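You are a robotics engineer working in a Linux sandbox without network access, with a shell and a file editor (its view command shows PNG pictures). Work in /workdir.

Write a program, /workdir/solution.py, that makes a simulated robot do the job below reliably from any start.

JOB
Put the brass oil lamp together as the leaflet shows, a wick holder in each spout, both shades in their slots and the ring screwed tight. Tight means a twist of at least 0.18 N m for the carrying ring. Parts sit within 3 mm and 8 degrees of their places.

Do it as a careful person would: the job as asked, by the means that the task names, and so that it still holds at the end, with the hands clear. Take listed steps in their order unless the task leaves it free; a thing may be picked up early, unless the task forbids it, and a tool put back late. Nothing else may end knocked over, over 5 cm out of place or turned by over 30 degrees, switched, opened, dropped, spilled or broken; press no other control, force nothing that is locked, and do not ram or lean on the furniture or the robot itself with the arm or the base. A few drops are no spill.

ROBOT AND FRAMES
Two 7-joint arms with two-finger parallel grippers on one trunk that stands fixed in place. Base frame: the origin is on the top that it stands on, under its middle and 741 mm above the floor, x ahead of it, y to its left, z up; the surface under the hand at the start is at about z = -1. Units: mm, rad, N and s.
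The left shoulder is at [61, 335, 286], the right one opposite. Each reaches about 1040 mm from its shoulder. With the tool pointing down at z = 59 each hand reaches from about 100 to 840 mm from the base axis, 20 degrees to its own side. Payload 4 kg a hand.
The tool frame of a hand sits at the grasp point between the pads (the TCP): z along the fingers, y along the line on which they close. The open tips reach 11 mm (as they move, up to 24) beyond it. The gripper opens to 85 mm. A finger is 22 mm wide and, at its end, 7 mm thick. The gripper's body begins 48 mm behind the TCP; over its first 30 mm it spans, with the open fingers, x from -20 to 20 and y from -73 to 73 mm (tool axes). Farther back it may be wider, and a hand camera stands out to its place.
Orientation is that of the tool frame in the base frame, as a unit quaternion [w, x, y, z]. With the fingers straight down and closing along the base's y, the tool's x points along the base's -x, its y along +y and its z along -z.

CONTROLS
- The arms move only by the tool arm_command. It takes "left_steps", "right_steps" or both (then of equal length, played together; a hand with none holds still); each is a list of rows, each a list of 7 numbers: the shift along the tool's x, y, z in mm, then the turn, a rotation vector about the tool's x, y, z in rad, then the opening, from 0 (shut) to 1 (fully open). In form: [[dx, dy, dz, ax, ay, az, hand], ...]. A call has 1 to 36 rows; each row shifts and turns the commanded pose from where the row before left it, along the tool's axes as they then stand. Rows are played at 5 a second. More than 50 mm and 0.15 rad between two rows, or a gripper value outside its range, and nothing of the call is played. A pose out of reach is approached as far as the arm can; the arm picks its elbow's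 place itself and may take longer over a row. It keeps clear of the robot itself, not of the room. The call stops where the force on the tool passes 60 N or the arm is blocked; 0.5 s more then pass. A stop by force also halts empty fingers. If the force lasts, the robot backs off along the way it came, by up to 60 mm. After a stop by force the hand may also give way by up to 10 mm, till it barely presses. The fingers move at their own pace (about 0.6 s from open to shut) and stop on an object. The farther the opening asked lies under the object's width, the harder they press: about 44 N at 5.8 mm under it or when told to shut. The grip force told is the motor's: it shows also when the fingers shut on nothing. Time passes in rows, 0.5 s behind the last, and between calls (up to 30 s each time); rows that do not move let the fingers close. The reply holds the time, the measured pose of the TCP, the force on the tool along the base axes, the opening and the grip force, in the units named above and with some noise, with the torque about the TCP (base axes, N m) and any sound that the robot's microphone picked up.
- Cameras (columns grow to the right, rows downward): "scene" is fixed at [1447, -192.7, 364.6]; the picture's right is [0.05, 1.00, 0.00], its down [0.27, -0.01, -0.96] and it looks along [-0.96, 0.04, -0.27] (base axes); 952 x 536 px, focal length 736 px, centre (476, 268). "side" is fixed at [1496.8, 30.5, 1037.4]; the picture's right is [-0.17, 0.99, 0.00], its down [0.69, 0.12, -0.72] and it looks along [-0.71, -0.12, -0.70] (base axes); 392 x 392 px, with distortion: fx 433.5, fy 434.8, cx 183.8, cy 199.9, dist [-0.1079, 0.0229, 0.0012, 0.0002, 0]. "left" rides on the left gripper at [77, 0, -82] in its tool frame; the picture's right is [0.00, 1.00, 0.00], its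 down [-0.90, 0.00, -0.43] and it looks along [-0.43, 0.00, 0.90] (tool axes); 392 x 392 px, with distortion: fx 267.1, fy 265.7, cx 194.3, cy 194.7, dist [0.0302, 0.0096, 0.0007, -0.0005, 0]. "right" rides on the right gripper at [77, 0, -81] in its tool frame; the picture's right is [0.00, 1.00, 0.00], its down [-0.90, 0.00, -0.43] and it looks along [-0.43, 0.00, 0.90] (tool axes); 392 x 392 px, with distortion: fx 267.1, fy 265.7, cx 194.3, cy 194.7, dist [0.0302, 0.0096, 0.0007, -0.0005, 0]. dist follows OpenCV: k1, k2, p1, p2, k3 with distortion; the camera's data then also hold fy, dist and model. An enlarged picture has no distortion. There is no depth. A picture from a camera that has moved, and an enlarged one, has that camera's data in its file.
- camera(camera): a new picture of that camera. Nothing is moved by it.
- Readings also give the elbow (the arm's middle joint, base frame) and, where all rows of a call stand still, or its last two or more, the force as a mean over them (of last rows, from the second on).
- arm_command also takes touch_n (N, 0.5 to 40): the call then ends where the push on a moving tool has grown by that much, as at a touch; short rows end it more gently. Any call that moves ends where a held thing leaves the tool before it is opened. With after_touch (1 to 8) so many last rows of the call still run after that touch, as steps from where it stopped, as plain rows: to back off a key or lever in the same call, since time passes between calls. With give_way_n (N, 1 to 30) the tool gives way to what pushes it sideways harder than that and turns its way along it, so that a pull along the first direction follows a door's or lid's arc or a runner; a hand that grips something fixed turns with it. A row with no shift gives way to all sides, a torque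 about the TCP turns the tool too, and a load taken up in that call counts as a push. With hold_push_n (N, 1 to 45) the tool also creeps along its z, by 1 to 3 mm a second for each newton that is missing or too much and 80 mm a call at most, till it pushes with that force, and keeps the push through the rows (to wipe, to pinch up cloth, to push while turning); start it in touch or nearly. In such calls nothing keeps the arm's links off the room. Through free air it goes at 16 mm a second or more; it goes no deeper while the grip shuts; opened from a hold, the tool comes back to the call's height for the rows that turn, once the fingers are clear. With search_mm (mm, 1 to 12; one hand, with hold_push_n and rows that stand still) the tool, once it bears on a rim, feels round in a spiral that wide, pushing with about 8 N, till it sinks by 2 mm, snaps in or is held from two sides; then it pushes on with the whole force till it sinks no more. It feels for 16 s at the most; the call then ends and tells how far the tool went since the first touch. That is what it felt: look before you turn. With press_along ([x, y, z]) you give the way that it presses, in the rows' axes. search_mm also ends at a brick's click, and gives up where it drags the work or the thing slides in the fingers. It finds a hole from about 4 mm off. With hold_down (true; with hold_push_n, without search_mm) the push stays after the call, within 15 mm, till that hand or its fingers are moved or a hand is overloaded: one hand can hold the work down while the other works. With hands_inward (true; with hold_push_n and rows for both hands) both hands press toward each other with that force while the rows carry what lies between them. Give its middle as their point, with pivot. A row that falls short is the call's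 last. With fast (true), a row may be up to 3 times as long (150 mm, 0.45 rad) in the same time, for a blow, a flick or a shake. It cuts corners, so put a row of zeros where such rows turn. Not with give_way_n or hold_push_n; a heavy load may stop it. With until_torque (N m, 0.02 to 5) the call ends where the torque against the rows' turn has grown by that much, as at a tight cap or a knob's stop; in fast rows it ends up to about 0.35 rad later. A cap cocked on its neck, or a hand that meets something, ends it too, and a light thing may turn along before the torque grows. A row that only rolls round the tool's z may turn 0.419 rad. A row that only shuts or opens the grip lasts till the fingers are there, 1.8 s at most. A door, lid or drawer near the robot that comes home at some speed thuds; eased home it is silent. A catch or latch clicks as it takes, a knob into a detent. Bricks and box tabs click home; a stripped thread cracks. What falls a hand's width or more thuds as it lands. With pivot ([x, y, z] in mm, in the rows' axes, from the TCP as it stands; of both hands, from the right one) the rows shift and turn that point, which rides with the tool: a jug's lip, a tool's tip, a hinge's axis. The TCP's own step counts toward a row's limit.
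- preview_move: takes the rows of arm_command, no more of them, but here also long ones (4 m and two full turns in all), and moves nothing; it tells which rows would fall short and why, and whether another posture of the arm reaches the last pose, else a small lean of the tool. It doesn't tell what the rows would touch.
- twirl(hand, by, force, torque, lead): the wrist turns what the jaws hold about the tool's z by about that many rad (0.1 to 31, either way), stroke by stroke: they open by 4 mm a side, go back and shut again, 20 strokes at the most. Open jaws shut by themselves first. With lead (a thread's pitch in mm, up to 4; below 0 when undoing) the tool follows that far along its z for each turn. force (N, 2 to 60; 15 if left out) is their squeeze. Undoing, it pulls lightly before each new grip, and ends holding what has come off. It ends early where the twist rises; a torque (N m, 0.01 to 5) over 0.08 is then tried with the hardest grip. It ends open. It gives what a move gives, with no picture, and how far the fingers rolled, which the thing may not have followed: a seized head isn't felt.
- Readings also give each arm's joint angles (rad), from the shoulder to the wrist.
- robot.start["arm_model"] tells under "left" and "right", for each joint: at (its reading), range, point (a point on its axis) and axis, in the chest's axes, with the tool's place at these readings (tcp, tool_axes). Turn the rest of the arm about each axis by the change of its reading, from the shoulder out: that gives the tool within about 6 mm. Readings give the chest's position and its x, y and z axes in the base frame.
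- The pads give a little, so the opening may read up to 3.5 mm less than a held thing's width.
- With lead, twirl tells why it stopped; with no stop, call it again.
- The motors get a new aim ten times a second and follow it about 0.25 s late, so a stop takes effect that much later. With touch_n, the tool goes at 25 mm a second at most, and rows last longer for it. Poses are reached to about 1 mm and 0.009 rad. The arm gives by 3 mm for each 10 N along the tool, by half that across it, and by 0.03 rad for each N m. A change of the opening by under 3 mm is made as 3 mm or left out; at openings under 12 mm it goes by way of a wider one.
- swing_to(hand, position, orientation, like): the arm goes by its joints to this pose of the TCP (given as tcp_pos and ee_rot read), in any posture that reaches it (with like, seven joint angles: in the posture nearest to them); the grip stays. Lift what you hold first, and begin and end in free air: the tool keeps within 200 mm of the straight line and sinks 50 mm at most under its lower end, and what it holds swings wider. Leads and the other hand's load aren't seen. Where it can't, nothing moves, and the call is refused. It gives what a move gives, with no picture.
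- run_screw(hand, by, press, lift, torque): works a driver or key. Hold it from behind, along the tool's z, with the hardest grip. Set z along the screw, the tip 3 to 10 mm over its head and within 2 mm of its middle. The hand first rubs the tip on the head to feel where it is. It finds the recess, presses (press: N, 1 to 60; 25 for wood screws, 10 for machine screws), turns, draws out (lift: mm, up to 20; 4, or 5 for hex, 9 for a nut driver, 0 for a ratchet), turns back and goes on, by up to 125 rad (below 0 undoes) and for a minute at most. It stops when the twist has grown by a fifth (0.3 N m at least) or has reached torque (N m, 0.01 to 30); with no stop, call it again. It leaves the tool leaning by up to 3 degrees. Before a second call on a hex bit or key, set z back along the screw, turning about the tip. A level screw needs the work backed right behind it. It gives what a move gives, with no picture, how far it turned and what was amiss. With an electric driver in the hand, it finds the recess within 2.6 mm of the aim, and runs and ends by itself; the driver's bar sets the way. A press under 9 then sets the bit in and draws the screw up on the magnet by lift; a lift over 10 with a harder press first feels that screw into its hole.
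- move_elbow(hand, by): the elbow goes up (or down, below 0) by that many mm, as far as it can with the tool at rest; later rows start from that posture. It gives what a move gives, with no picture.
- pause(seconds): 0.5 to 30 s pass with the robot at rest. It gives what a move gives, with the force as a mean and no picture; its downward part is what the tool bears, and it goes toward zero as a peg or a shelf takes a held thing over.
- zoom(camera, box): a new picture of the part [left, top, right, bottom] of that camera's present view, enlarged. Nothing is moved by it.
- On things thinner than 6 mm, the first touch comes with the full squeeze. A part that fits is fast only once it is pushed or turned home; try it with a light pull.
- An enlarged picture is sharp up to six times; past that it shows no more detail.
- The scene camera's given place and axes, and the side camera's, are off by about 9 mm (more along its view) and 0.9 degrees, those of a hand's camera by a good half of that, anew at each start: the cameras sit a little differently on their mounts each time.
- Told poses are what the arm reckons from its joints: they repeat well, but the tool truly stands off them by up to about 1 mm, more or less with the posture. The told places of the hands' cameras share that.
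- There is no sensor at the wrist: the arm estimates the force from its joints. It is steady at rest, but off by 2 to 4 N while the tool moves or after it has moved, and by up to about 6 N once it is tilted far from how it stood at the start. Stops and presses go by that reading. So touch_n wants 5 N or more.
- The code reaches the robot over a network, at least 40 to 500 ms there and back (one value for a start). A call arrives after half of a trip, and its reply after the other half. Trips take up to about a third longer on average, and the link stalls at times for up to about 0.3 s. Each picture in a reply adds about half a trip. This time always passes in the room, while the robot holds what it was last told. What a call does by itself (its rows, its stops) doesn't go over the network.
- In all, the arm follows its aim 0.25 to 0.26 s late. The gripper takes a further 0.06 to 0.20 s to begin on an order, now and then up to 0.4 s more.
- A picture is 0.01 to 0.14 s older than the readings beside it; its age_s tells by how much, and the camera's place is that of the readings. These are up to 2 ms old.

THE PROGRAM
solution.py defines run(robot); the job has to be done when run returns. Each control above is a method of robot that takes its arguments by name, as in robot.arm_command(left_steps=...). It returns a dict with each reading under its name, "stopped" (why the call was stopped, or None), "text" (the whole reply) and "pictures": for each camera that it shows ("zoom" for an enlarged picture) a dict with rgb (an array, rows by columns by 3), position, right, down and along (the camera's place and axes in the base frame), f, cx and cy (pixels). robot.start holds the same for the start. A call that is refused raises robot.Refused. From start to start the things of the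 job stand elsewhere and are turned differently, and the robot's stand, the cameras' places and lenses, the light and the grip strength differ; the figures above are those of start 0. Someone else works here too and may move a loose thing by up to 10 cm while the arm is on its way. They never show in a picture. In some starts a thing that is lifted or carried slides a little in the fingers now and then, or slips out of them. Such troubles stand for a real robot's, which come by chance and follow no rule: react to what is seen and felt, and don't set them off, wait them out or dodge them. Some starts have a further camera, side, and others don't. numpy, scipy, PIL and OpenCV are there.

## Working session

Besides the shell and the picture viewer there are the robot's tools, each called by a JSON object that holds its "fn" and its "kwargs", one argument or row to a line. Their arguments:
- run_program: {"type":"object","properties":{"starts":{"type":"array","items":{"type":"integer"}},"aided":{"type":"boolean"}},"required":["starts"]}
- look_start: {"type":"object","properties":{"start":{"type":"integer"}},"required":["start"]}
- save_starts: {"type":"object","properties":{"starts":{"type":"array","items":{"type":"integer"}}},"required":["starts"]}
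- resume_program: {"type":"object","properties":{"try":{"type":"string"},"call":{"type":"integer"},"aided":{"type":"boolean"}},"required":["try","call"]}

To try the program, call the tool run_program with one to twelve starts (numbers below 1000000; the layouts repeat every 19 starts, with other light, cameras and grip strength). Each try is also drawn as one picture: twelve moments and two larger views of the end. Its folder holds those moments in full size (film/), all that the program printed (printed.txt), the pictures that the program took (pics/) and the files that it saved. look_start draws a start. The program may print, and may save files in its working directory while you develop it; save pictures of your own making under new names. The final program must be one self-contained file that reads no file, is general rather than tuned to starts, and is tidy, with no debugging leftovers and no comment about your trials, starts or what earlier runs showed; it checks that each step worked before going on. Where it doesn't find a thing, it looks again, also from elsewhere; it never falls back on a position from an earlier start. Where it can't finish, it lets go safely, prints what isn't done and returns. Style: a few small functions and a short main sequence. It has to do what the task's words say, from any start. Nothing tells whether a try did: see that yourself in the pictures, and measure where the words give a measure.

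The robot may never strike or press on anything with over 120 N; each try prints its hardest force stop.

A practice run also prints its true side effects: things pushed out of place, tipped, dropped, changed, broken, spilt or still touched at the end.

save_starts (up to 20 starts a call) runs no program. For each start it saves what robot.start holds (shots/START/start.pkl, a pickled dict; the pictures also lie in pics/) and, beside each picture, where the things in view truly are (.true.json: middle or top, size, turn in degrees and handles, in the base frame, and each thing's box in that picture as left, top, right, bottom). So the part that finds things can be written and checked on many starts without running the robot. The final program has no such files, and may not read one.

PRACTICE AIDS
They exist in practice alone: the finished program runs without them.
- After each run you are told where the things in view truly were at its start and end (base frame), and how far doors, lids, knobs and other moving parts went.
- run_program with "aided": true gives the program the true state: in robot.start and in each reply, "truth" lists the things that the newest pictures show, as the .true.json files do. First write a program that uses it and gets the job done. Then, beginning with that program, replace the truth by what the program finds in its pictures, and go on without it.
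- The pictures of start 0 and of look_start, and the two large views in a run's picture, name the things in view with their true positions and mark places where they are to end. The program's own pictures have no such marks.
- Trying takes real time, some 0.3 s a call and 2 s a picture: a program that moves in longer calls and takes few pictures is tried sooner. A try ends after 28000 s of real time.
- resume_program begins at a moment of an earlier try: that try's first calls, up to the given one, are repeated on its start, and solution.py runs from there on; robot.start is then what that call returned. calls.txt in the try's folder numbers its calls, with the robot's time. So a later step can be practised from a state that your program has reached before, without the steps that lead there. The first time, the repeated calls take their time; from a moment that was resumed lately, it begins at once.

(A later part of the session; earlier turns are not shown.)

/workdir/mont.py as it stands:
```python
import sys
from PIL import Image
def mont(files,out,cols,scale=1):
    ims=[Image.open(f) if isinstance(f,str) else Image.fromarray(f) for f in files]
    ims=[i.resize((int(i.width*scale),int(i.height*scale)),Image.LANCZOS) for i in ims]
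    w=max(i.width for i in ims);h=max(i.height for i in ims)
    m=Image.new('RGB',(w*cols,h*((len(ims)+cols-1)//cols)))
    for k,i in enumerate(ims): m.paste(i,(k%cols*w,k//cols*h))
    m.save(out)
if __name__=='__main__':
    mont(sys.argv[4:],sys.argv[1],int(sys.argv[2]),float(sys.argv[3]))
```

View /tmp/a.png

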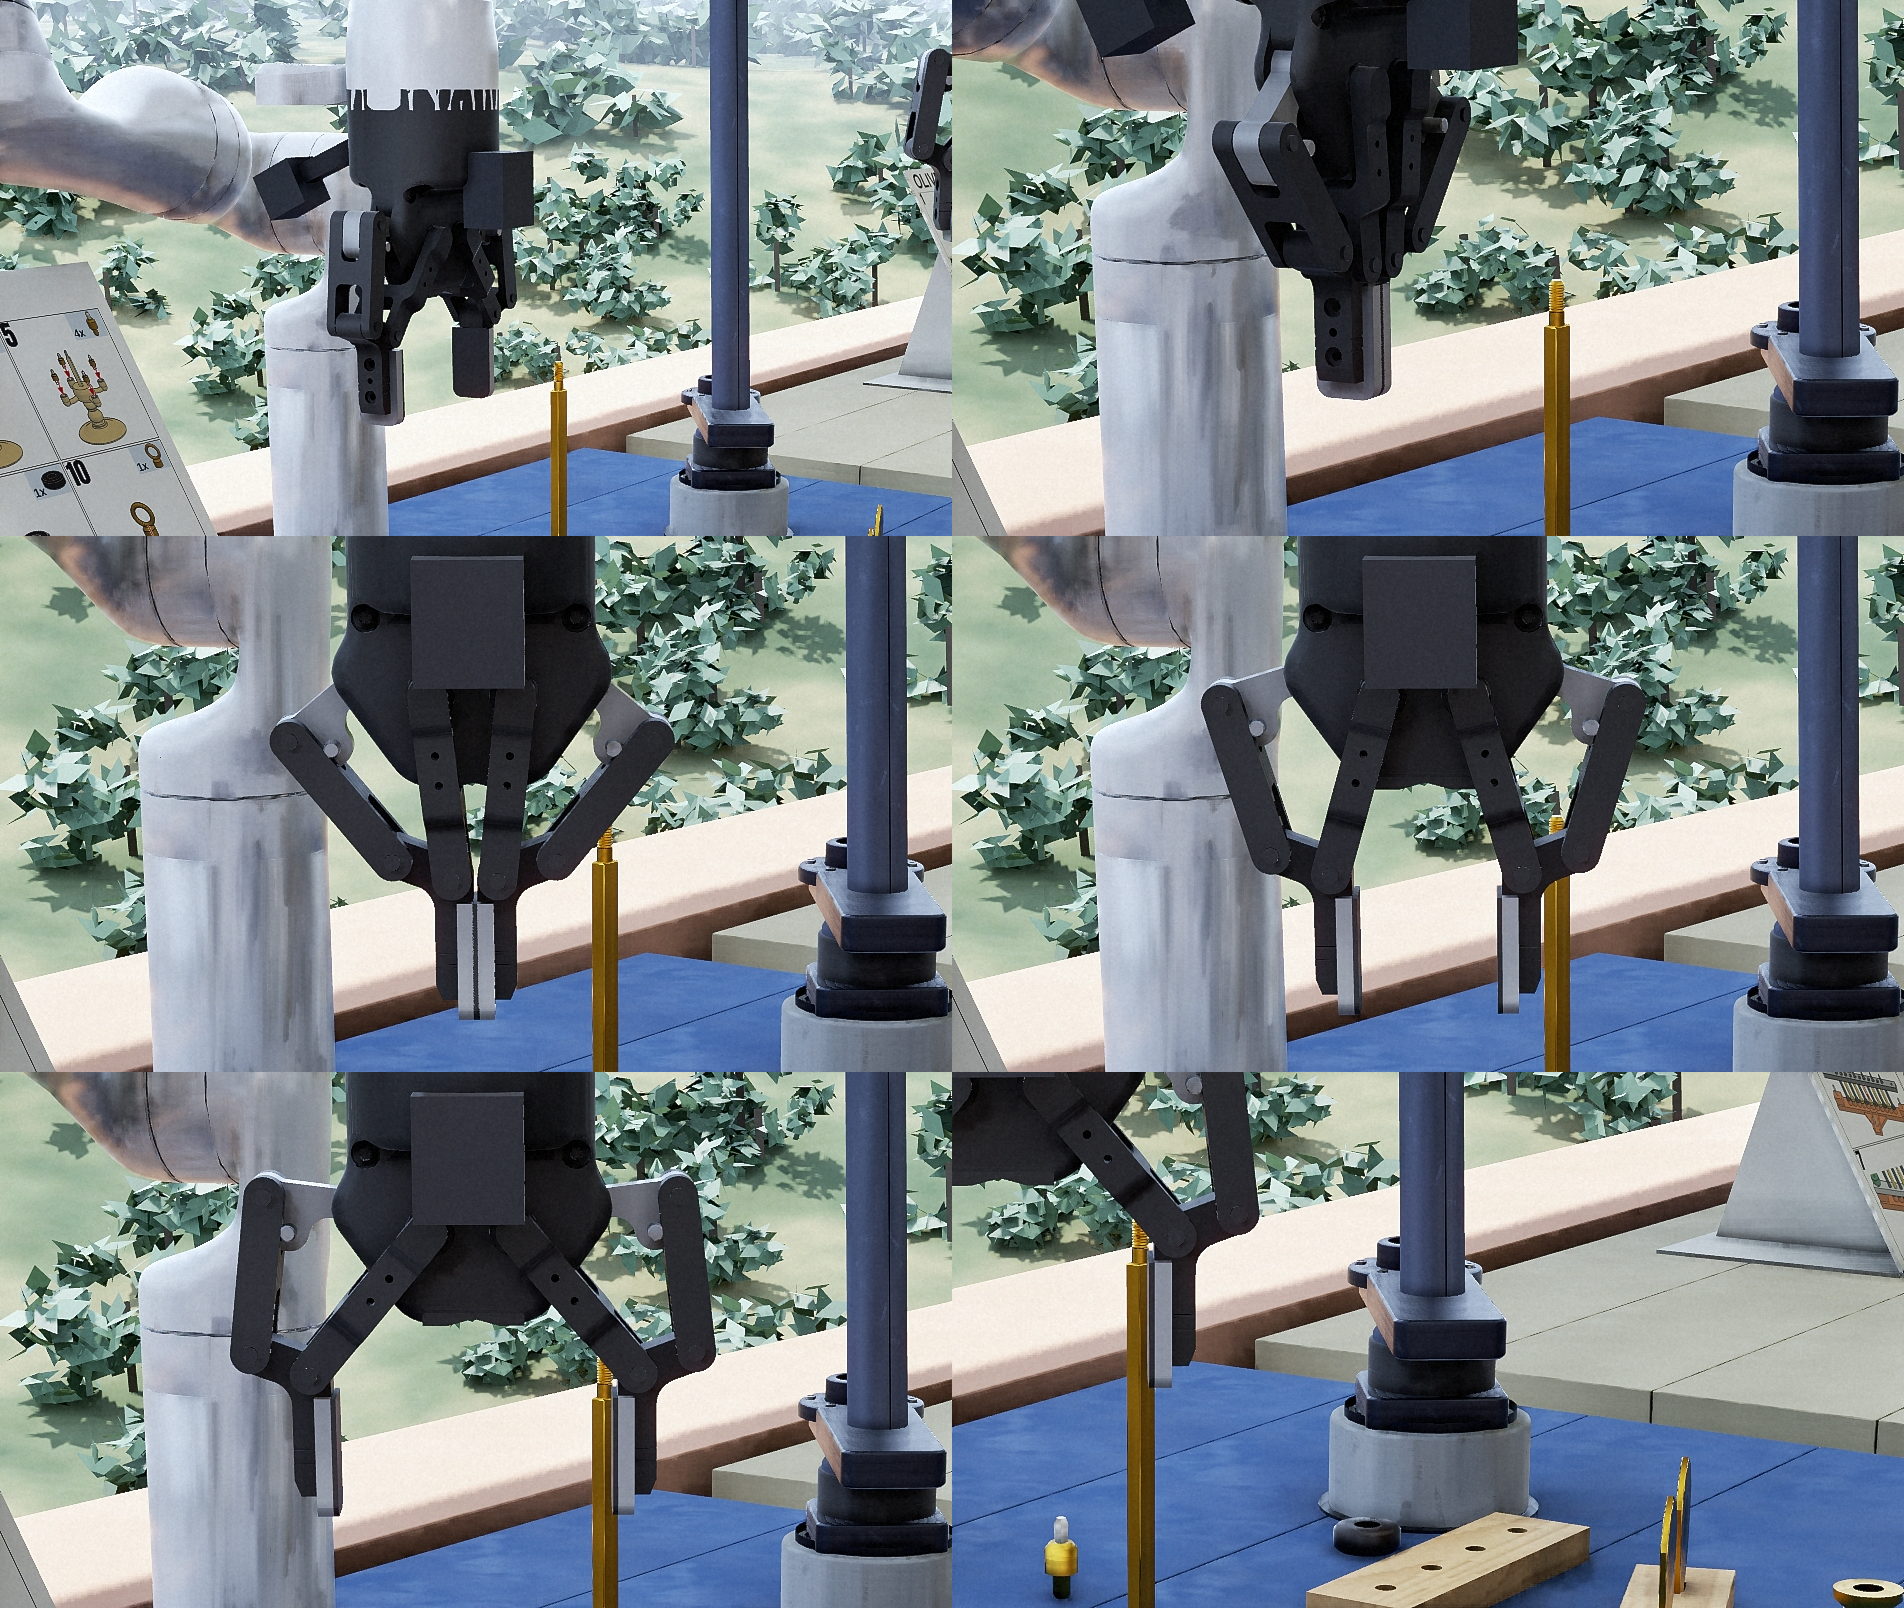

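View /tmp/b.png

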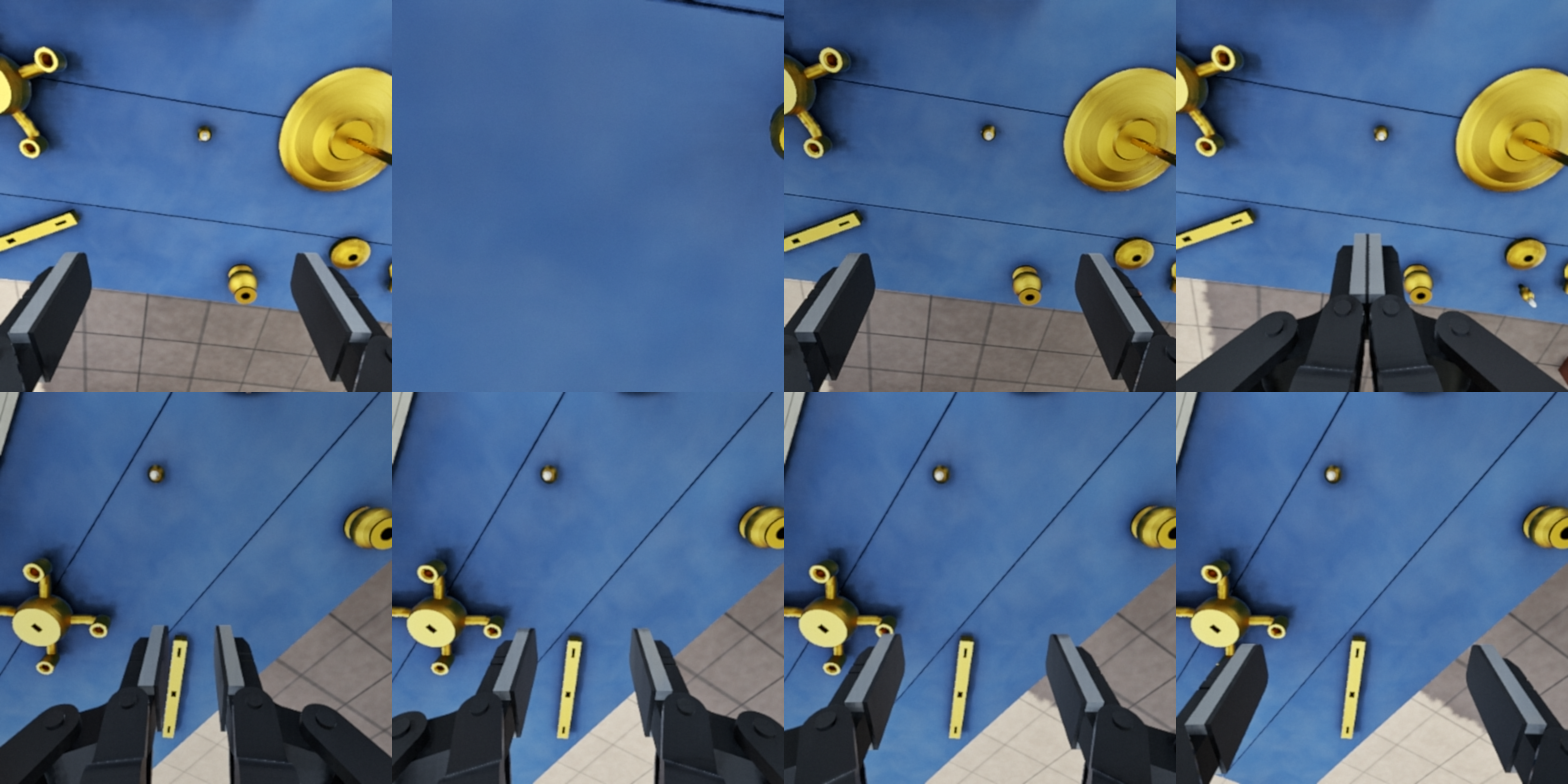

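```bash
cd /workdir; cat > lib0.py <<'E'
import numpy as np, time, pickle
from scipy.spatial.transform import Rotation as Rot
np.set_printoptions(precision=2,suppress=True,linewidth=200)
def q2R(q): return Rot.from_quat([q[1],q[2],q[3],q[0]]).as_matrix()
def Rz(a): return Rot.from_euler('z',a,degrees=True).as_matrix()
def Ry(a): return Rot.from_euler('y',a,degrees=True).as_matrix()
def att(h,tilt): return Rz(h)@Ry(-tilt)@np.diag([1.,-1,-1])
def proj(c,P):
    d=np.asarray(P,float)-c['position']; z=d@c['along']
    return np.stack([c['cx']+c['f']*(d@c['right'])/z,c['cy']+c.get('fy',c['f'])*(d@c['down'])/z],-1),z
LOG=[]
def zoom_at(robot,name,c,P,r,tag=None,**extra):
    (u,v),z=proj(c,P); k=r*c['f']/z; H,W=c['rgb'].shape[:2]
    k=min(k,H/2); u=np.clip(u,k,W-k); v=np.clip(v,k,H-k)
    p=robot.zoom(camera=name,box=[float(u-k),float(v-k),float(u+k),float(v+k)])['pictures']['zoom']
    LOG.append(dict(p,tag=tag,name=name,**extra)); return p
def save(): pickle.dump(LOG,open('log.pkl','wb'))
class H:
    def __init__(s,robot,h):
        s.robot=robot; s.r=robot.start; s.h=h; s.op=s.r[h+'_grip_width']/85.1; s.p,s.R=s.pose()
        s.op=min(s.op,1.)
        s.head=180. if h=='left' else -180.; s.tilt=0.
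        s.c=robot.camera(camera=h)['pictures'][h]; s.cp=s.R.T@(s.c['position']-s.p); s.cR=s.R.T@np.array([s.c[k] for k in('right','down','along')]).T
    def pose(s): return np.array(s.r[s.h+'_tcp_pos']),q2R(s.r[s.h+'_ee_rot'])
    def rows(s,way,step=40):
        rows=[]
        for p,head,tilt in way:
            p=np.array(p,float); p0,h0,t0=s.p,s.head,s.tilt
            n=int(max(1,np.ceil(np.linalg.norm(p-p0)/step),np.ceil(np.hypot(head-h0,tilt-t0)/8)))
            for i in range(1,n+1):
                q=p0+(p-p0)*i/n; R=att(h0+(head-h0)*i/n,t0+(tilt-t0)*i/n)
                rows.append([*(s.R.T@(q-s.p)).tolist(),*Rot.from_matrix(s.R.T@R).as_rotvec().tolist(),s.op]); s.p,s.R=q,R
            s.head,s.tilt=head,tilt
        return rows
    def play(s,rows,**kw):
        for i in range(0,len(rows),36): s.r=s.robot.arm_command(**{s.h+'_steps':rows[i:i+36]},**kw)
        s.show()
    def show(s):
        p1,R1=s.pose(); h=s.h
        ex=[l for l in s.r['text'].split('\n') if not l.startswith(('t:','left_','right_','chest'))]
        print(h,s.p,s.head,s.tilt,'err',p1-s.p,np.degrees(Rot.from_matrix(R1@s.R.T).as_rotvec()),'t',s.r['t'],'F',s.r[h+'_ft_force'],'w',s.r[h+'_grip_width'],s.r[h+'_grip_force'],np.array(s.r[h+'_joint angles']),s.r[h+'_elbow'][2],ex)
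    def move(s,p,head=None,tilt=None,op=None,step=40,**kw):
        if op is not None: s.op=op
        s.play(s.rows([(p,s.head if head is None else head,s.tilt if tilt is None else tilt)],step),**kw)
    def grip(s,op): s.op=op; s.play([[0,0,0,0,0,0,op]])
    def cam(s):
        p,R=s.pose(); A=R@s.cR
        return dict(s.c,position=p+R@s.cp,right=A[:,0],down=A[:,1],along=A[:,2])
    def zoom(s,P,r,tag=None): return zoom_at(s.robot,s.h,s.cam(),P,r,tag,tcp=s.pose(),w=s.r[s.h+'_grip_width'],q=s.r[s.h+'_joint angles'])
    def view(s,P,r,head,tilt,d,tag=None):
        R=att(head,tilt); s.move(np.array(P)-R@(s.cp+d*s.cR[:,2]),head,tilt); return s.zoom(P,r,tag)
    def pads(s):
        p,R=s.pose()
        s.grip(1)
        for y in(-45,45): s.zoom(p+R@[11,y,-8],24,'padopen')
        s.grip(0); s.zoom(p+R@[11,0,5],20,'padshut'); s.grip(1)
E
cat lib0.py - > solution.py <<'E'
def run(robot):
    a=H(robot,'right'); a.head=180.; l=H(robot,'left'); sc=robot.start['pictures']['scene']
    l.move([350,400,350],90,0)
    a.move([500,-280,330])
    a.r=robot.move_elbow(hand='right',by=200); a.show()
    a.move([600,-200,300],90,0)
    zoom_at(robot,'scene',sc,[600,-200,390],125,'hand')
    a.move([550,-250,300],0,0)
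    rng=np.random.default_rng(0)
    for d in (2,3,5,10,20,40):
        for i in range(3):
            v=rng.normal(size=3); a.move(a.p+d*v/np.linalg.norm(v))
        a.r=robot.pause(seconds=.5); a.show()
    a.move([550,-250,300],0,0)
    a.pads()
    rod=[407,-155,197]
    for head,tilt in((0,0),(45,0),(90,0),(-45,0),(20,30),(20,55),(20,-25),(70,-25)):
        a.view(rod,18,head,tilt,150,'rod')
        if tilt>=0: a.zoom([407,-155,0],85,'foot')
    a.move([550,-250,300],0,0)
    for head,tilt in((0,25),(45,0),(90,0),(120,-20)):
        a.view([690,-364,20],75,head,tilt,220,'font'); a.zoom([690,-364,35],25,'fonthole')
    a.view([816,-222,10],100,0,25,200,'arm')
    for k in(-1,0,1): a.view([816+k*72,-222-k*9,10],20,0,25,170,'armhole')
    a.move([600,-100,200],30,0)
    for n,P,r in(('vase',[583,-25,20],32),('wick',[459,63,18],24),('cover',[440,6,6],32),('ring',[388,69,8],40)):
        for head,tilt in((90,25),(90,-20),(140,-20)):
            a.view(P,r,head,tilt,210,n)
    save()
E
```

```text
(no output)
```

{"fn": "run_program", "kwargs": {
  "starts": [0],
  "aided": true
}}

```text
start 0: the program ran to its end; ended at 143 s after 107 calls; force stops 0; side effects: none; picture: runs/004_start0/film.png
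truly, at the start (base frame, mm): lamp foot middle [407.0, -155.0, 104.0], turned 144.0 degrees; vase turning middle [583.0, -25.0, 20.0], turned 152.0 degrees; ball turning middle [317.0, -40.0, 9.0], turned -113.0 degrees; oil font middle [690.0, -364.0, 17.0], turned -143.0 degrees; wick holder middle [161.0, -184.0, 17.0], turned -129.0 degrees; wick holder middle [537.0, -231.0, 17.0], turned -129.0 degrees; wick holder middle [459.0, 63.0, 17.0], turned -48.0 degrees; wick holder middle [330.0, -213.0, 17.0], turned 72.0 degrees; font cover middle [440.0, 6.0, 6.0], turned -46.0 degrees; shade arm middle [816.0, -222.0, 5.0], turned -7.0 degrees; lamp shade middle [279.0, 65.0, 38.0], turned 164.0 degrees; lamp shade middle [210.0, 85.0, 38.0], turned 164.0 degrees; spool turning middle [300.0, 143.0, 19.0], turned -132.0 degrees; wooden collar middle [82.0, -39.0, 5.0], turned 155.0 degrees; carrying ring middle [388.0, 69.0, 7.0], turned -34.0 degrees; oil lamp leaflet middle [563.0, -509.0, 132.0], turned 147.0 degrees
truly, at the end (base frame, mm): lamp foot middle [407.0, -155.0, 104.0], turned 144.0 degrees; vase turning middle [583.0, -25.0, 20.0], turned 152.0 degrees; ball turning middle [317.0, -40.0, 9.0], turned -113.0 degrees; oil font middle [738.0, -360.0, 17.0], turned -161.0 degrees; wick holder middle [161.0, -184.0, 17.0], turned -129.0 degrees; wick holder middle [537.0, -231.0, 17.0], turned -129.0 degrees; wick holder middle [459.0, 63.0, 17.0], turned -48.0 degrees; wick holder middle [330.0, -213.0, 17.0], turned 72.0 degrees; font cover middle [440.0, 6.0, 6.0], turned -46.0 degrees; shade arm middle [820.0, -230.0, 5.0], turned -3.0 degrees; lamp shade middle [279.0, 65.0, 38.0], turned 164.0 degrees; lamp shade middle [210.0, 85.0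, 38.0], turned 164.0 degrees; spool turning middle [300.0, 143.0, 19.0], turned -132.0 degrees; wooden collar middle [82.0, -39.0, 5.0], turned 155.0 degrees; carrying ring middle [388.0, 69.0, 7.0], turned -34.0 degrees; shade block middle [244.0, 75.0, 7.0], turned 164.0 degrees
lder); short by 4.0 mm and 0.035 rad)', "right joints allow a turn about the tool's z of: [4.014, -2.094]"]
right [545.34   6.49 116.16] 140 -20 err [-26.04 -14.19 -49.06] [-3.13 14.51 -0.24] t 116.3 F [-1.1, 1.9, 1.0] w 84.7 0.1 [ 0.69  0.95 -0.09  1.18  0.31  1.21  1.59] 530.2 ["right joints allow a turn about the tool's z of: [5.411, -1.745]"]
right [458.91  29.72 120.7 ] 90 25 err [-20.91 -12.32 -28.  ] [-3.2 14.8 -0.3] t 120.2 F [-0.3, 1.0, -2.0] w 84.7 0.0 [ 0.3   0.77 -0.28  1.61 -0.35  0.84  1.25] 589.2 ["right joints allow a turn about the tool's z of: [4.887, -2.967]"]
right [458.91 112.09 114.16] 90 -20 err [-23.41 -13.39 -32.16] [-3.02 14.77 -0.46] t 122.9 F [-3.5, 1.3, -1.2] w 84.7 0.0 [0.89 1.26 0.03 0.49 0.04 1.86 0.74] 414.2 ["right joints allow a turn about the tool's z of: [4.014, -2.443]"]
right [421.34  94.49 114.16] 140 -20 err [-22.74 -12.79 -20.86] [-3.19 14.42 -0.13] t 125.6 F [-1.0, 1.1, -0.8] w 84.7 0.1 [ 0.93  0.89 -0.09  1.21  0.25  1.27  1.38] 549.9 ["right joints allow a turn about the tool's z of: [5.236, -1.92]"]
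right [439.91 -27.28 108.7 ] 90 25 err [-23.81 -12.82 -19.5 ] [-3.05 14.49 -0.45] t 128.7 F [-0.1, 2.7, -1.9] w 84.7 0.1 [ 0.23  0.7  -0.24  1.78 -0.43  0.78  1.41] 609.0 ["right joints allow a turn about the tool's z of: [5.061, -2.967]"]
right [439.91  55.09 102.16] 90 -20 err [-25.71 -13.19 -23.76] [-3.1  14.85 -0.47] t 131.3 F [-3.0, -1.3, 0.1] w 84.7 0.1 [0.88 1.07 0.07 0.95 0.02 1.6  0.78] 488.3 ["right joints allow a turn about the tool's z of: [4.363, -2.618]"]
right [402.34  37.49 102.16] 140 -20 err [-23.94 -12.99 -13.36] [-3.33 14.71 -0.18] t 134.0 F [-0.8, 2.0, 0.9] w 84.7 0.0 [ 0.89  0.79 -0.1   1.47  0.26  1.13  1.37] 584.0 ["right joints allow a turn about the tool's z of: [5.411, -2.269]"]
right [387.91  35.72 110.7 ] 90 25 err [-21.41 -11.92  -9.9 ] [-3.13 14.54 -0.27] t 137.1 F [-0.9, 2.5, -0.1] w 84.7 0.0 [ 0.39  0.66 -0.26  1.83 -0.47  0.71  1.28] 620.0 ["right joints allow a turn about the tool's z of: [4.887, -3.142]"]
right [387.91 118.09 104.16] 90 -20 err [-23.41 -13.19 -13.66] [-3.26 14.53 -0.42] t 139.7 F [-4.1, -0.8, -0.4] w 84.7 0.0 [ 0.99  1.11  0.06  0.81 -0.02  1.7   0.66] 472.2 ["right joints allow a turn about the tool's z of: [4.189, -2.618]"]
right [350.34 100.49 104.16] 140 -20 err [-22.14 -12.79  -4.06] [-3.06 14.73 -0.25] t 142.5 F [-1.7, 1.8, -0.4] w 84.7 0.1 [ 1.03  0.82 -0.1   1.35  0.22  1.23  1.27] 573.1 ["right joints allow a turn about the tool's z of: [5.236, -2.269]"]
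```

```bash
cd /workdir; sed -e 's/"[a-z]* joints allow[^"]*"//' runs/004_start0/printed.txt | head -46 | awk 'NR>5&&NR<30{sub(/ F .*/,"");sub(/.*err/,"err")}1' | cut -c1-300; cat > lv.py <<'E'
import pickle,sys
from mont import mont
L=pickle.load(open(sys.argv[1]+'/log.pkl','rb'))
tags=sys.argv[4:]
S=[p for p in L if not tags or p['tag'] in tags]
print([(i,p['tag']) for i,p in enumerate(L) if not tags or p['tag'] in tags])
mont([p['rgb'] for p in S],'/tmp/a.png',int(sys.argv[2]),float(sys.argv[3]))
E
python3 lv.py runs/004_start0 1 1.3 hand; cp /tmp/a.png /tmp/b.png; python3 lv.py runs/004_start0 4 1 padopen padshut rod foot
```

```text
left [350. 400. 350.] 90 0 err [ 20.6 -64.3 -13.1] [-0.49 -0.16 20.11] t 4.2 F [2.5, 0.3, -2.6] w 85.1 0.1 [-0.81  1.06 -2.26  1.74  0.86  2.05  3.06] 495.9 ['left hand out of reach, approached as far as the arm can: row 10 (row 10: joint 6, 7 at its end (1 is at the shoulder); short by 18.0 mm and 
right [ 500. -280.  330.] 180.0 0.0 err [-0.1 -0.1  0.3] [ 0.11 -0.    0.  ] t 5.4 F [-2.7, -0.3, -1.4] w 85.1 0.1 [-0.62  0.71 -1.48  1.37  0.71  1.66  2.4 ] 608.1 []
right [ 500. -280.  330.] 180.0 0.0 err [-0.1 -0.1  0. ] [ 0.    0.   -0.11] t 8.5 F [-1.4, 1.0, -1.0] w 85.1 0.0 [-0.17  0.35 -0.41  1.39  0.14  1.43  2.9 ] 681.9 ['right hand out of reach, approached as far as the arm can: row 1']
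right [ 600. -200.  300.] 90 0 err [ 0.7  0.4 -0.2] [-0.   -0.16 -0.16] t 11.8 F [-0.7, -0.2, -0.2] w 85.1 0.0 [ 0.21  0.61 -0.05  1.02  0.03  1.5   1.31] 630.0 []
right [ 550. -250.  300.] 0 0 err [0.  0.  0.4] [0.34 0.   0.23] t 15.6 F [-1.9, 3.4, -1.0] w 85.1 0.0 [ 0.32  0.46  0.28  1.29 -0.13  1.41 -0.05] 662.0 []
err [-0.28  0.4  -0.02] [0.23 0.11 0.34] t 16.6
err [-0.2  -0.57 -0.73] [ 0.23  0.11 -0.11] t 17.6
err [ 0.02  0.06 -0.43] [ 0.23  0.11 -0.11] t 18.7
err [ 0.02 -0.04 -0.13] [ 0.23  0.   -0.11] t 20.0
err [ 0.31  0.38 -0.32] [ 0.23  0.   -0.11] t 21.2
err [ 0.04  0.63 -0.3 ] [ 0.23  0.   -0.11] t 22.2
err [ 0.22  0.42 -0.22] [ 0.23  0.11 -0.11] t 23.2
err [ 0.32  0.52 -0.02] [ 0.23  0.   -0.11] t 24.6
err [-0.21 -0.1  -0.15] [ 0.23  0.   -0.11] t 25.7
err [-0.19 -0.07  0.22] [ 0.23  0.11 -0.11] t 26.7
err [-0.33 -0.37 -0.31] [ 0.23  0.11 -0.11] t 27.7
err [-0.43 -0.27 -0.01] [ 0.23  0.   -0.11] t 29.1
err [ 0.12 -0.12  0.1 ] [ 0.23  0.   -0.11] t 30.1
err [ 0.5   0.69 -0.58] [ 0.23  0.   -0.11] t 31.2
err [-0.23 -0.26  0.31] [ 0.23  0.11 -0.11] t 32.2
err [-0.33 -0.16  0.31] [ 0.23  0.   -0.11] t 33.5
err [-0.32 -0.04 -0.73] [ 0.23  0.   -0.11] t 34.6
err [-0.41  0.05  0.12] [ 0.23  0.11 -0.11] t 35.7
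err [-0.16  0.65 -0.03] [ 0.11  0.11 -0.11] t 36.7
err [-0.46  0.55 -0.13] [ 0.23  0.   -0.11] t 38.0
err [ 0.54 -0.03 -0.36] [ 0.11  0.   -0.11] t 39.4
err [0.34 0.28 0.41] [ 0.11  0.11 -0.11] t 40.6
err [-0.32 -0.19 -0.19] [ 0.23 -0.11 -0.11] t 41.8
err [ 0.08 -0.29 -0.39] [ 0.23  0.11 -0.11] t 43.2
right [ 550. -250.  300.] 0 0 err [ 0.2 -0.1  0.1] [ 0.34  0.11 -0.11] t 44.6 F [-1.2, 2.0, 0.9] w 85.1 0.1 [ 0.33  0.46  0.29  1.29 -0.13  1.41 -0.05] 661.8 []
right [ 550. -250.  300.] 0 0 err [ 0.2 -0.1  0.2] [ 0.23  0.   -0.11] t 45.7 F [-0.9, 2.2, 0.6] w 85.1 0.1 [ 0.33  0.46  0.29  1.29 -0.13  1.41 -0.05] 661.8 []
right [ 550. -250.  300.] 0 0 err [ 0.2 -0.1  0.1] [ 0.23  0.   -0.11] t 48.6 F [-0.9, 2.1, 0.5] w 0.0 35.4 [ 0.33  0.46  0.29  1.29 -0.13  1.41 -0.05] 661.8 []
right [ 550. -250.  300.] 0 0 err [ 0.2 -0.1  0.1] [ 0.23  0.   -0.11] t 50.8 F [-1.0, 2.1, 0.6] w 84.7 0.1 [ 0.33  0.46  0.29  1.29 -0.13  1.41 -0.05] 661.8 []
right [ 394.45 -154.86  249.98] 0 0 err [-0.35 -0.54  0.12] [ 0.23 -0.11 -0.11] t 52.8 F [0.0, 0.7, -0.3] w 84.7 0.0 [ 0.64  0.22  0.2   1.8  -0.05  1.12 -0.42] 695.8 []
right [ 398.03 -163.78  249.98] 45 0 err [ 0.57 -0.12  0.12] [0.11 0.04 0.03] t 55.8 F [-1.8, 2.1, -2.3] w 84.7 0.1 [ 0.51  0.22  0.07  1.8  -0.02  1.12  0.35] 696.1 []
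right [ 406.86 -167.55  249.98] 90 0 err [ 0.24 -0.45  0.22] [0.   0.   0.32] t 58.9 F [-1.9, 0.5, -0.7] w 84.7 0.0 [ 0.43  0.24 -0.01  1.78  0.    1.13  1.14] 695.0 []
right [ 398.22 -146.03  249.98] -45 0 err [ 0.78 -0.17 -0.48] [-0.06  0.15 -0.18] t 64.1 F [-0.9, -1.0, -0.4] w 84.7 0.0 [ 0.78  0.25  0.36  1.78 -0.1   1.13 -1.18] 693.0 []
right [ 371.85 -167.65  236.6 ] 20 30 err [-0.35 -0.55 -0.1 ] [ 0.02 -0.13  0.03] t 67.8 F [0.8, 2.6, 1.8] w 84.7 0.1 [ 0.88 -0.12  0.28  2.38  0.42  0.4  -0.6 ] 703.9 []
right [ 359.41 -172.18  217.1 ] 20 55 err [ 8.49  2.78 11.8 ] [-5.36 14.91 -0.17] t 71.2 F [2.8, 3.0, 0.9] w 84.7 0.0 [ 0.16 -0.13 -0.41  2.53  0.97  0.12 -1.18] 703.0 ['right hand out of reach, approached as far as the arm can: row 2 (row 2: joint 4 at its end (1 is at the shoulder); short by 3.0 m
right [ 417.3  -151.11  250.32] 20 -25 err [14.4   5.41 -5.12] [-5.13 14.6   0.2 ] t 75.8 F [-2.8, 1.2, -1.4] w 84.7 0.1 [ 0.54  0.84  0.27  1.02 -0.18  2.01  0.06] 564.0 []
right [ 410.64 -144.61  250.32] 70 -25 err [15.56  5.31 -3.92] [-5.57 14.61  0.31] t 78.5 F [-3.2, 2.0, -2.3] w 84.7 0.1 [0.64 0.75 0.06 1.14 0.17 1.86 0.68] 593.0 []
right [ 550. -250.  300.] 0 0 err [ 24.2   8.9 -31.4] [-5.29 14.6   0.  ] t 82.2 F [-4.8, 1.0, -1.8] w 84.7 0.0 [ 0.34  0.77  0.36  0.89 -0.17  1.77 -0.05] 586.1 []
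right [ 656.8  -363.92  132.7 ] 0 25 err [-20.1   -7.58 -41.5 ] [-5.46 14.88  0.2 ] t 84.2 F [-1.8, 0.6, 2.0] w 84.7 0.1 [ 0.17  0.75  0.34  1.55 -0.23  0.7   0.25] 592.0 []
right [ 702.34 -351.54  136.18] 45 0 err [-21.24  -8.06 -55.28] [-5.56 14.62  0.11] t 87.6 F [-3.6, 2.3, 0.2] w 84.7 0.1 [ 0.04  1.19  0.16  0.58 -0.04  1.63  0.83] 441.0 []
right [ 689.92 -346.46  136.18] 90 0 err [-20.32  -7.74 -52.08] [-5.45 14.55 -0.08] t 90.6 F [-0.4, 0.2, -0.8] w 84.7 0.0 [0.01 1.14 0.01 0.68 0.08 1.57 1.56] 460.9 []
right [ 661.82 -315.36  123.17] 120 -20 err [-23.62  -8.74 -47.57] [-5.47 14.63  0.22] t 93.5 F [-3.2, 0.1, -1.0] w 84.7 0.0 [0.23 0.96 0.06 1.17 0.35 1.19 1.79] 526.9 []
[(0, 'hand')]
[(1, 'padopen'), (2, 'padopen'), (3, 'padshut'), (4, 'rod'), (5, 'foot'), (6, 'rod'), (7, 'foot'), (8, 'rod'), (9, 'foot'), (10, 'rod'), (11, 'foot'), (12, 'rod'), (13, 'foot'), (14, 'rod'), (15, 'foot'), (16, 'rod'), (17, 'rod')]
```

View /tmp/a.png

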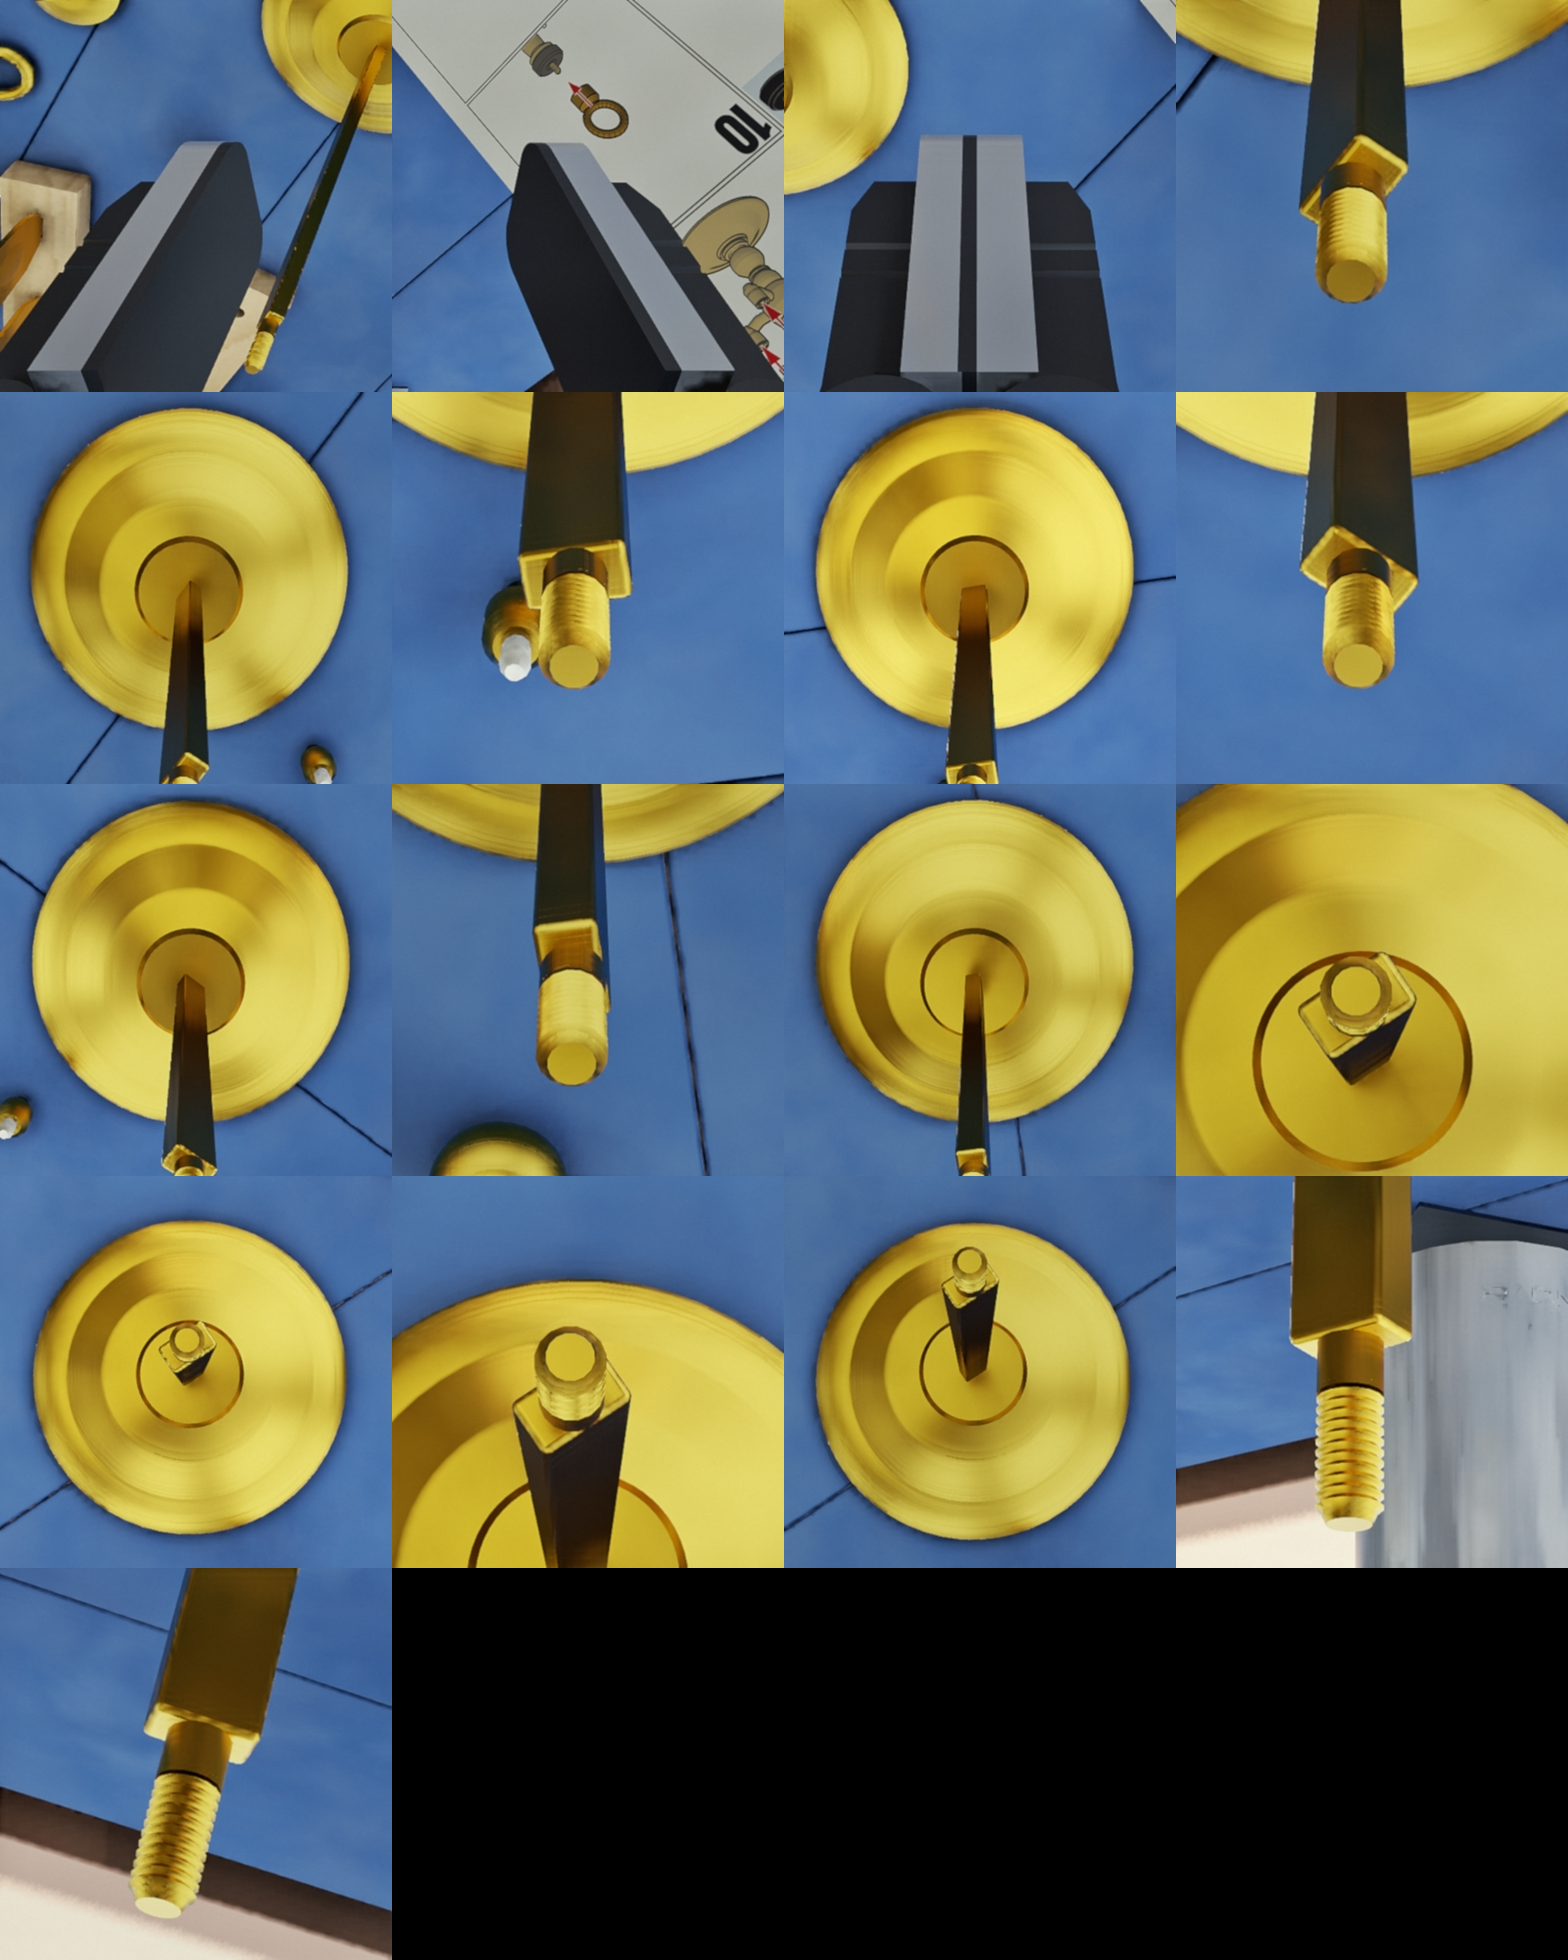

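View /tmp/b.png

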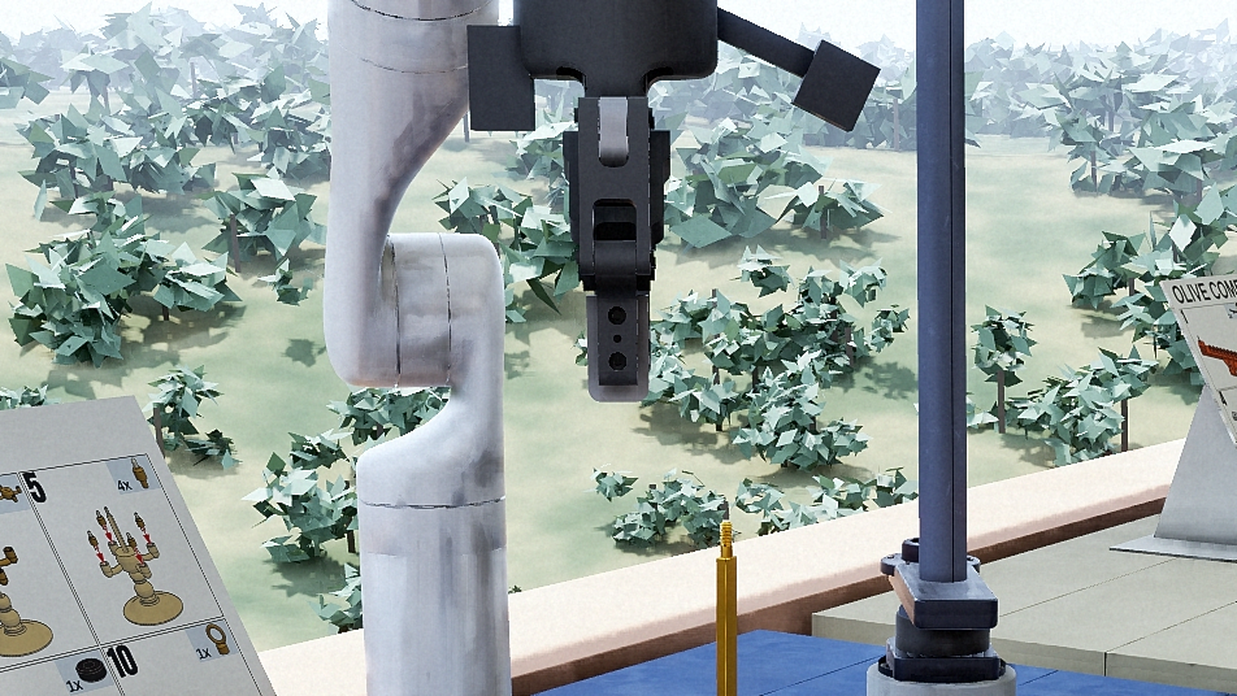

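```bash
cd /workdir; python3 - <<'E'
s=open('lib0.py').read()
s=s.replace("""        s.show()
    def show""","""        s.show()
        if s.r['stopped'] or 'out of reach' in s.r['text'] or kw: s.p,s.R=s.pose()
    def show""")
s=s.replace("if not l.startswith(('t:','left_','right_','chest'))]","if not l.startswith(('t:','left_','right_','chest')) and 'joints allow' not in l]")
s=s.replace("s.head=180. if h=='left' else -180.","s.head=180.")
s=s.replace("def save(): pickle.dump(LOG,open('log.pkl','wb'))","""_out=[]
def print(*a): _out.append(' '.join(str(x) for x in a)); open('out.txt','w').write('\\n'.join(_out)+'\\n')
def save(): pickle.dump(LOG,open('log.pkl','wb'))""")
open('lib0.py','w').write(s)
E
cat lib0.py - > solution.py <<'E'
def run(robot):
    a=H(robot,'right'); l=H(robot,'left'); sc=robot.start['pictures']['scene']
    for t in robot.start['truth']:
        if 'leaf' not in t['name']: zoom_at(robot,'scene',sc,t['centre'],max(40,max(t['size'])*.6),'s '+t['name'],truth=t)
    l.r=robot.move_elbow(hand='left',by=200)
    l.move([350,400,350],0,0)
    a.move([500,-280,330])
    a.r=robot.move_elbow(hand='right',by=200); a.show()
    a.move([550,-250,300],20,30)
    for ax in range(3):
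        for i in range(8):
            a.move(a.p+np.eye(3)[ax]*.3*(1 if i<5 else -1))
    for i in range(5): a.move(a.p,a.head+.2)
    for i in range(5): a.move(a.p,a.head,a.tilt+.2)
    for head,tilt in((0,25),(45,0),(90,0),(120,-20)):
        a.view([690,-364,20],75,head,tilt,220,'font'); a.zoom([690,-364,35],25,'fonthole')
    a.view([816,-222,10],100,0,25,200,'arm')
    for k in(-1,0,1): a.view([816+k*72,-222-k*9,10],20,0,30,170,'armhole')
    a.move([600,-100,200],30,0)
    for n,P,r in(('vase',[583,-25,20],32),('wick',[459,63,18],24),('cover',[440,6,6],32),('ring',[388,69,8],40),('spool',[300,143,19],30),('shade',[279,65,38],45),('ball',[317,-40,9],25)):
        for head,tilt in((90,25),(90,-20),(150,-20)):
            a.view(P,r,head,tilt,230,n)
    save()
E
```

```text
(no output)
```

{"fn": "run_program", "kwargs": {
  "starts": [0],
  "aided": true
}}

```text
start 0: the program crashed; ended at 101 s after 88 calls; force stops 0; side effects: none; picture: runs/005_start0/film.png
truly, at the start (base frame, mm): lamp foot middle [407.0, -155.0, 104.0], turned 144.0 degrees; vase turning middle [583.0, -25.0, 20.0], turned 152.0 degrees; ball turning middle [317.0, -40.0, 9.0], turned -113.0 degrees; oil font middle [690.0, -364.0, 17.0], turned -143.0 degrees; wick holder middle [161.0, -184.0, 17.0], turned -129.0 degrees; wick holder middle [537.0, -231.0, 17.0], turned -129.0 degrees; wick holder middle [459.0, 63.0, 17.0], turned -48.0 degrees; wick holder middle [330.0, -213.0, 17.0], turned 72.0 degrees; font cover middle [440.0, 6.0, 6.0], turned -46.0 degrees; shade arm middle [816.0, -222.0, 5.0], turned -7.0 degrees; lamp shade middle [279.0, 65.0, 38.0], turned 164.0 degrees; lamp shade middle [210.0, 85.0, 38.0], turned 164.0 degrees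; spool turning middle [300.0, 143.0, 19.0], turned -132.0 degrees; wooden collar middle [82.0, -39.0, 5.0], turned 155.0 degrees; carrying ring middle [388.0, 69.0, 7.0], turned -34.0 degrees; oil lamp leaflet middle [563.0, -509.0, 132.0], turned 147.0 degrees
truly, at the end (base frame, mm): lamp foot middle [407.0, -155.0, 104.0], turned 144.0 degrees; vase turning middle [583.0, -25.0, 20.0], turned 152.0 degrees; ball turning middle [317.0, -40.0, 9.0], turned -113.0 degrees; oil font middle [690.0, -364.0, 17.0], turned -143.0 degrees; wick holder middle [161.0, -184.0, 17.0], turned -129.0 degrees; wick holder middle [537.0, -231.0, 17.0], turned -129.0 degrees; wick holder middle [459.0, 63.0, 17.0], turned -48.0 degrees; wick holder middle [330.0, -213.0, 17.0], turned 72.0 degrees; font cover middle [440.0, 6.0, 6.0], turned -46.0 degrees; shade arm middle [816.0, -222.0, 5.0], turned -7.0 degrees; lamp shade middle [279.0, 65.0, 38.0], turned 164.0 degrees; lamp shade middle [210.0, 85.0, 38.0], turned 164.0 degrees; spool turning middle [300.0, 143.0, 19.0], turned -132.0 degrees; wooden collar middle [82.0, -39.0, 5.0], turned 155.0 degrees; carrying ring middle [388.0, 69.0, 7.0], turned -34.0 degrees; shade block middle [244.0, 75.0, 7.0], turned 164.0 degrees
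Traceback (most recent call last):
  File "solution.py", line 81, in run
    a.view(P,r,head,tilt,230,n)
    ~~~~~~^^^^^^^^^^^^^^^^^^^^^
  File "solution.py", line 54, in view
    R=att(head,tilt); s.move(np.array(P)-R@(s.cp+d*s.cR[:,2]),head,tilt); return s.zoom(P,r,tag)
                      ~~~~~~^^^^^^^^^^^^^^^^^^^^^^^^^^^^^^^^^^^^^^^^^^^^
  File "solution.py", line 47, in move
    s.play(s.rows([(p,s.head if head is None else head,s.tilt if tilt is None else tilt)],step),**kw)
    ~~~~~~^^^^^^^^^^^^^^^^^^^^^^^^^^^^^^^^^^^^^^^^^^^^^^^^^^^^^^^^^^^^^^^^^^^^^^^^^^^^^^^^^^^^^^^^^^^
  File "solution.py", line 38, in play
    for i in range(0,len(rows),36): s.r=s.robot.arm_command(**{s.h+'_steps':rows[i:i+36]},**kw)
                                        ~~~~~~~~~~~~~~~~~~~^^^^^^^^^^^^^^^^^^^^^^^^^^^^^^^^^^^^
Refused: row 1 steps farther than a row can; nothing moved
```

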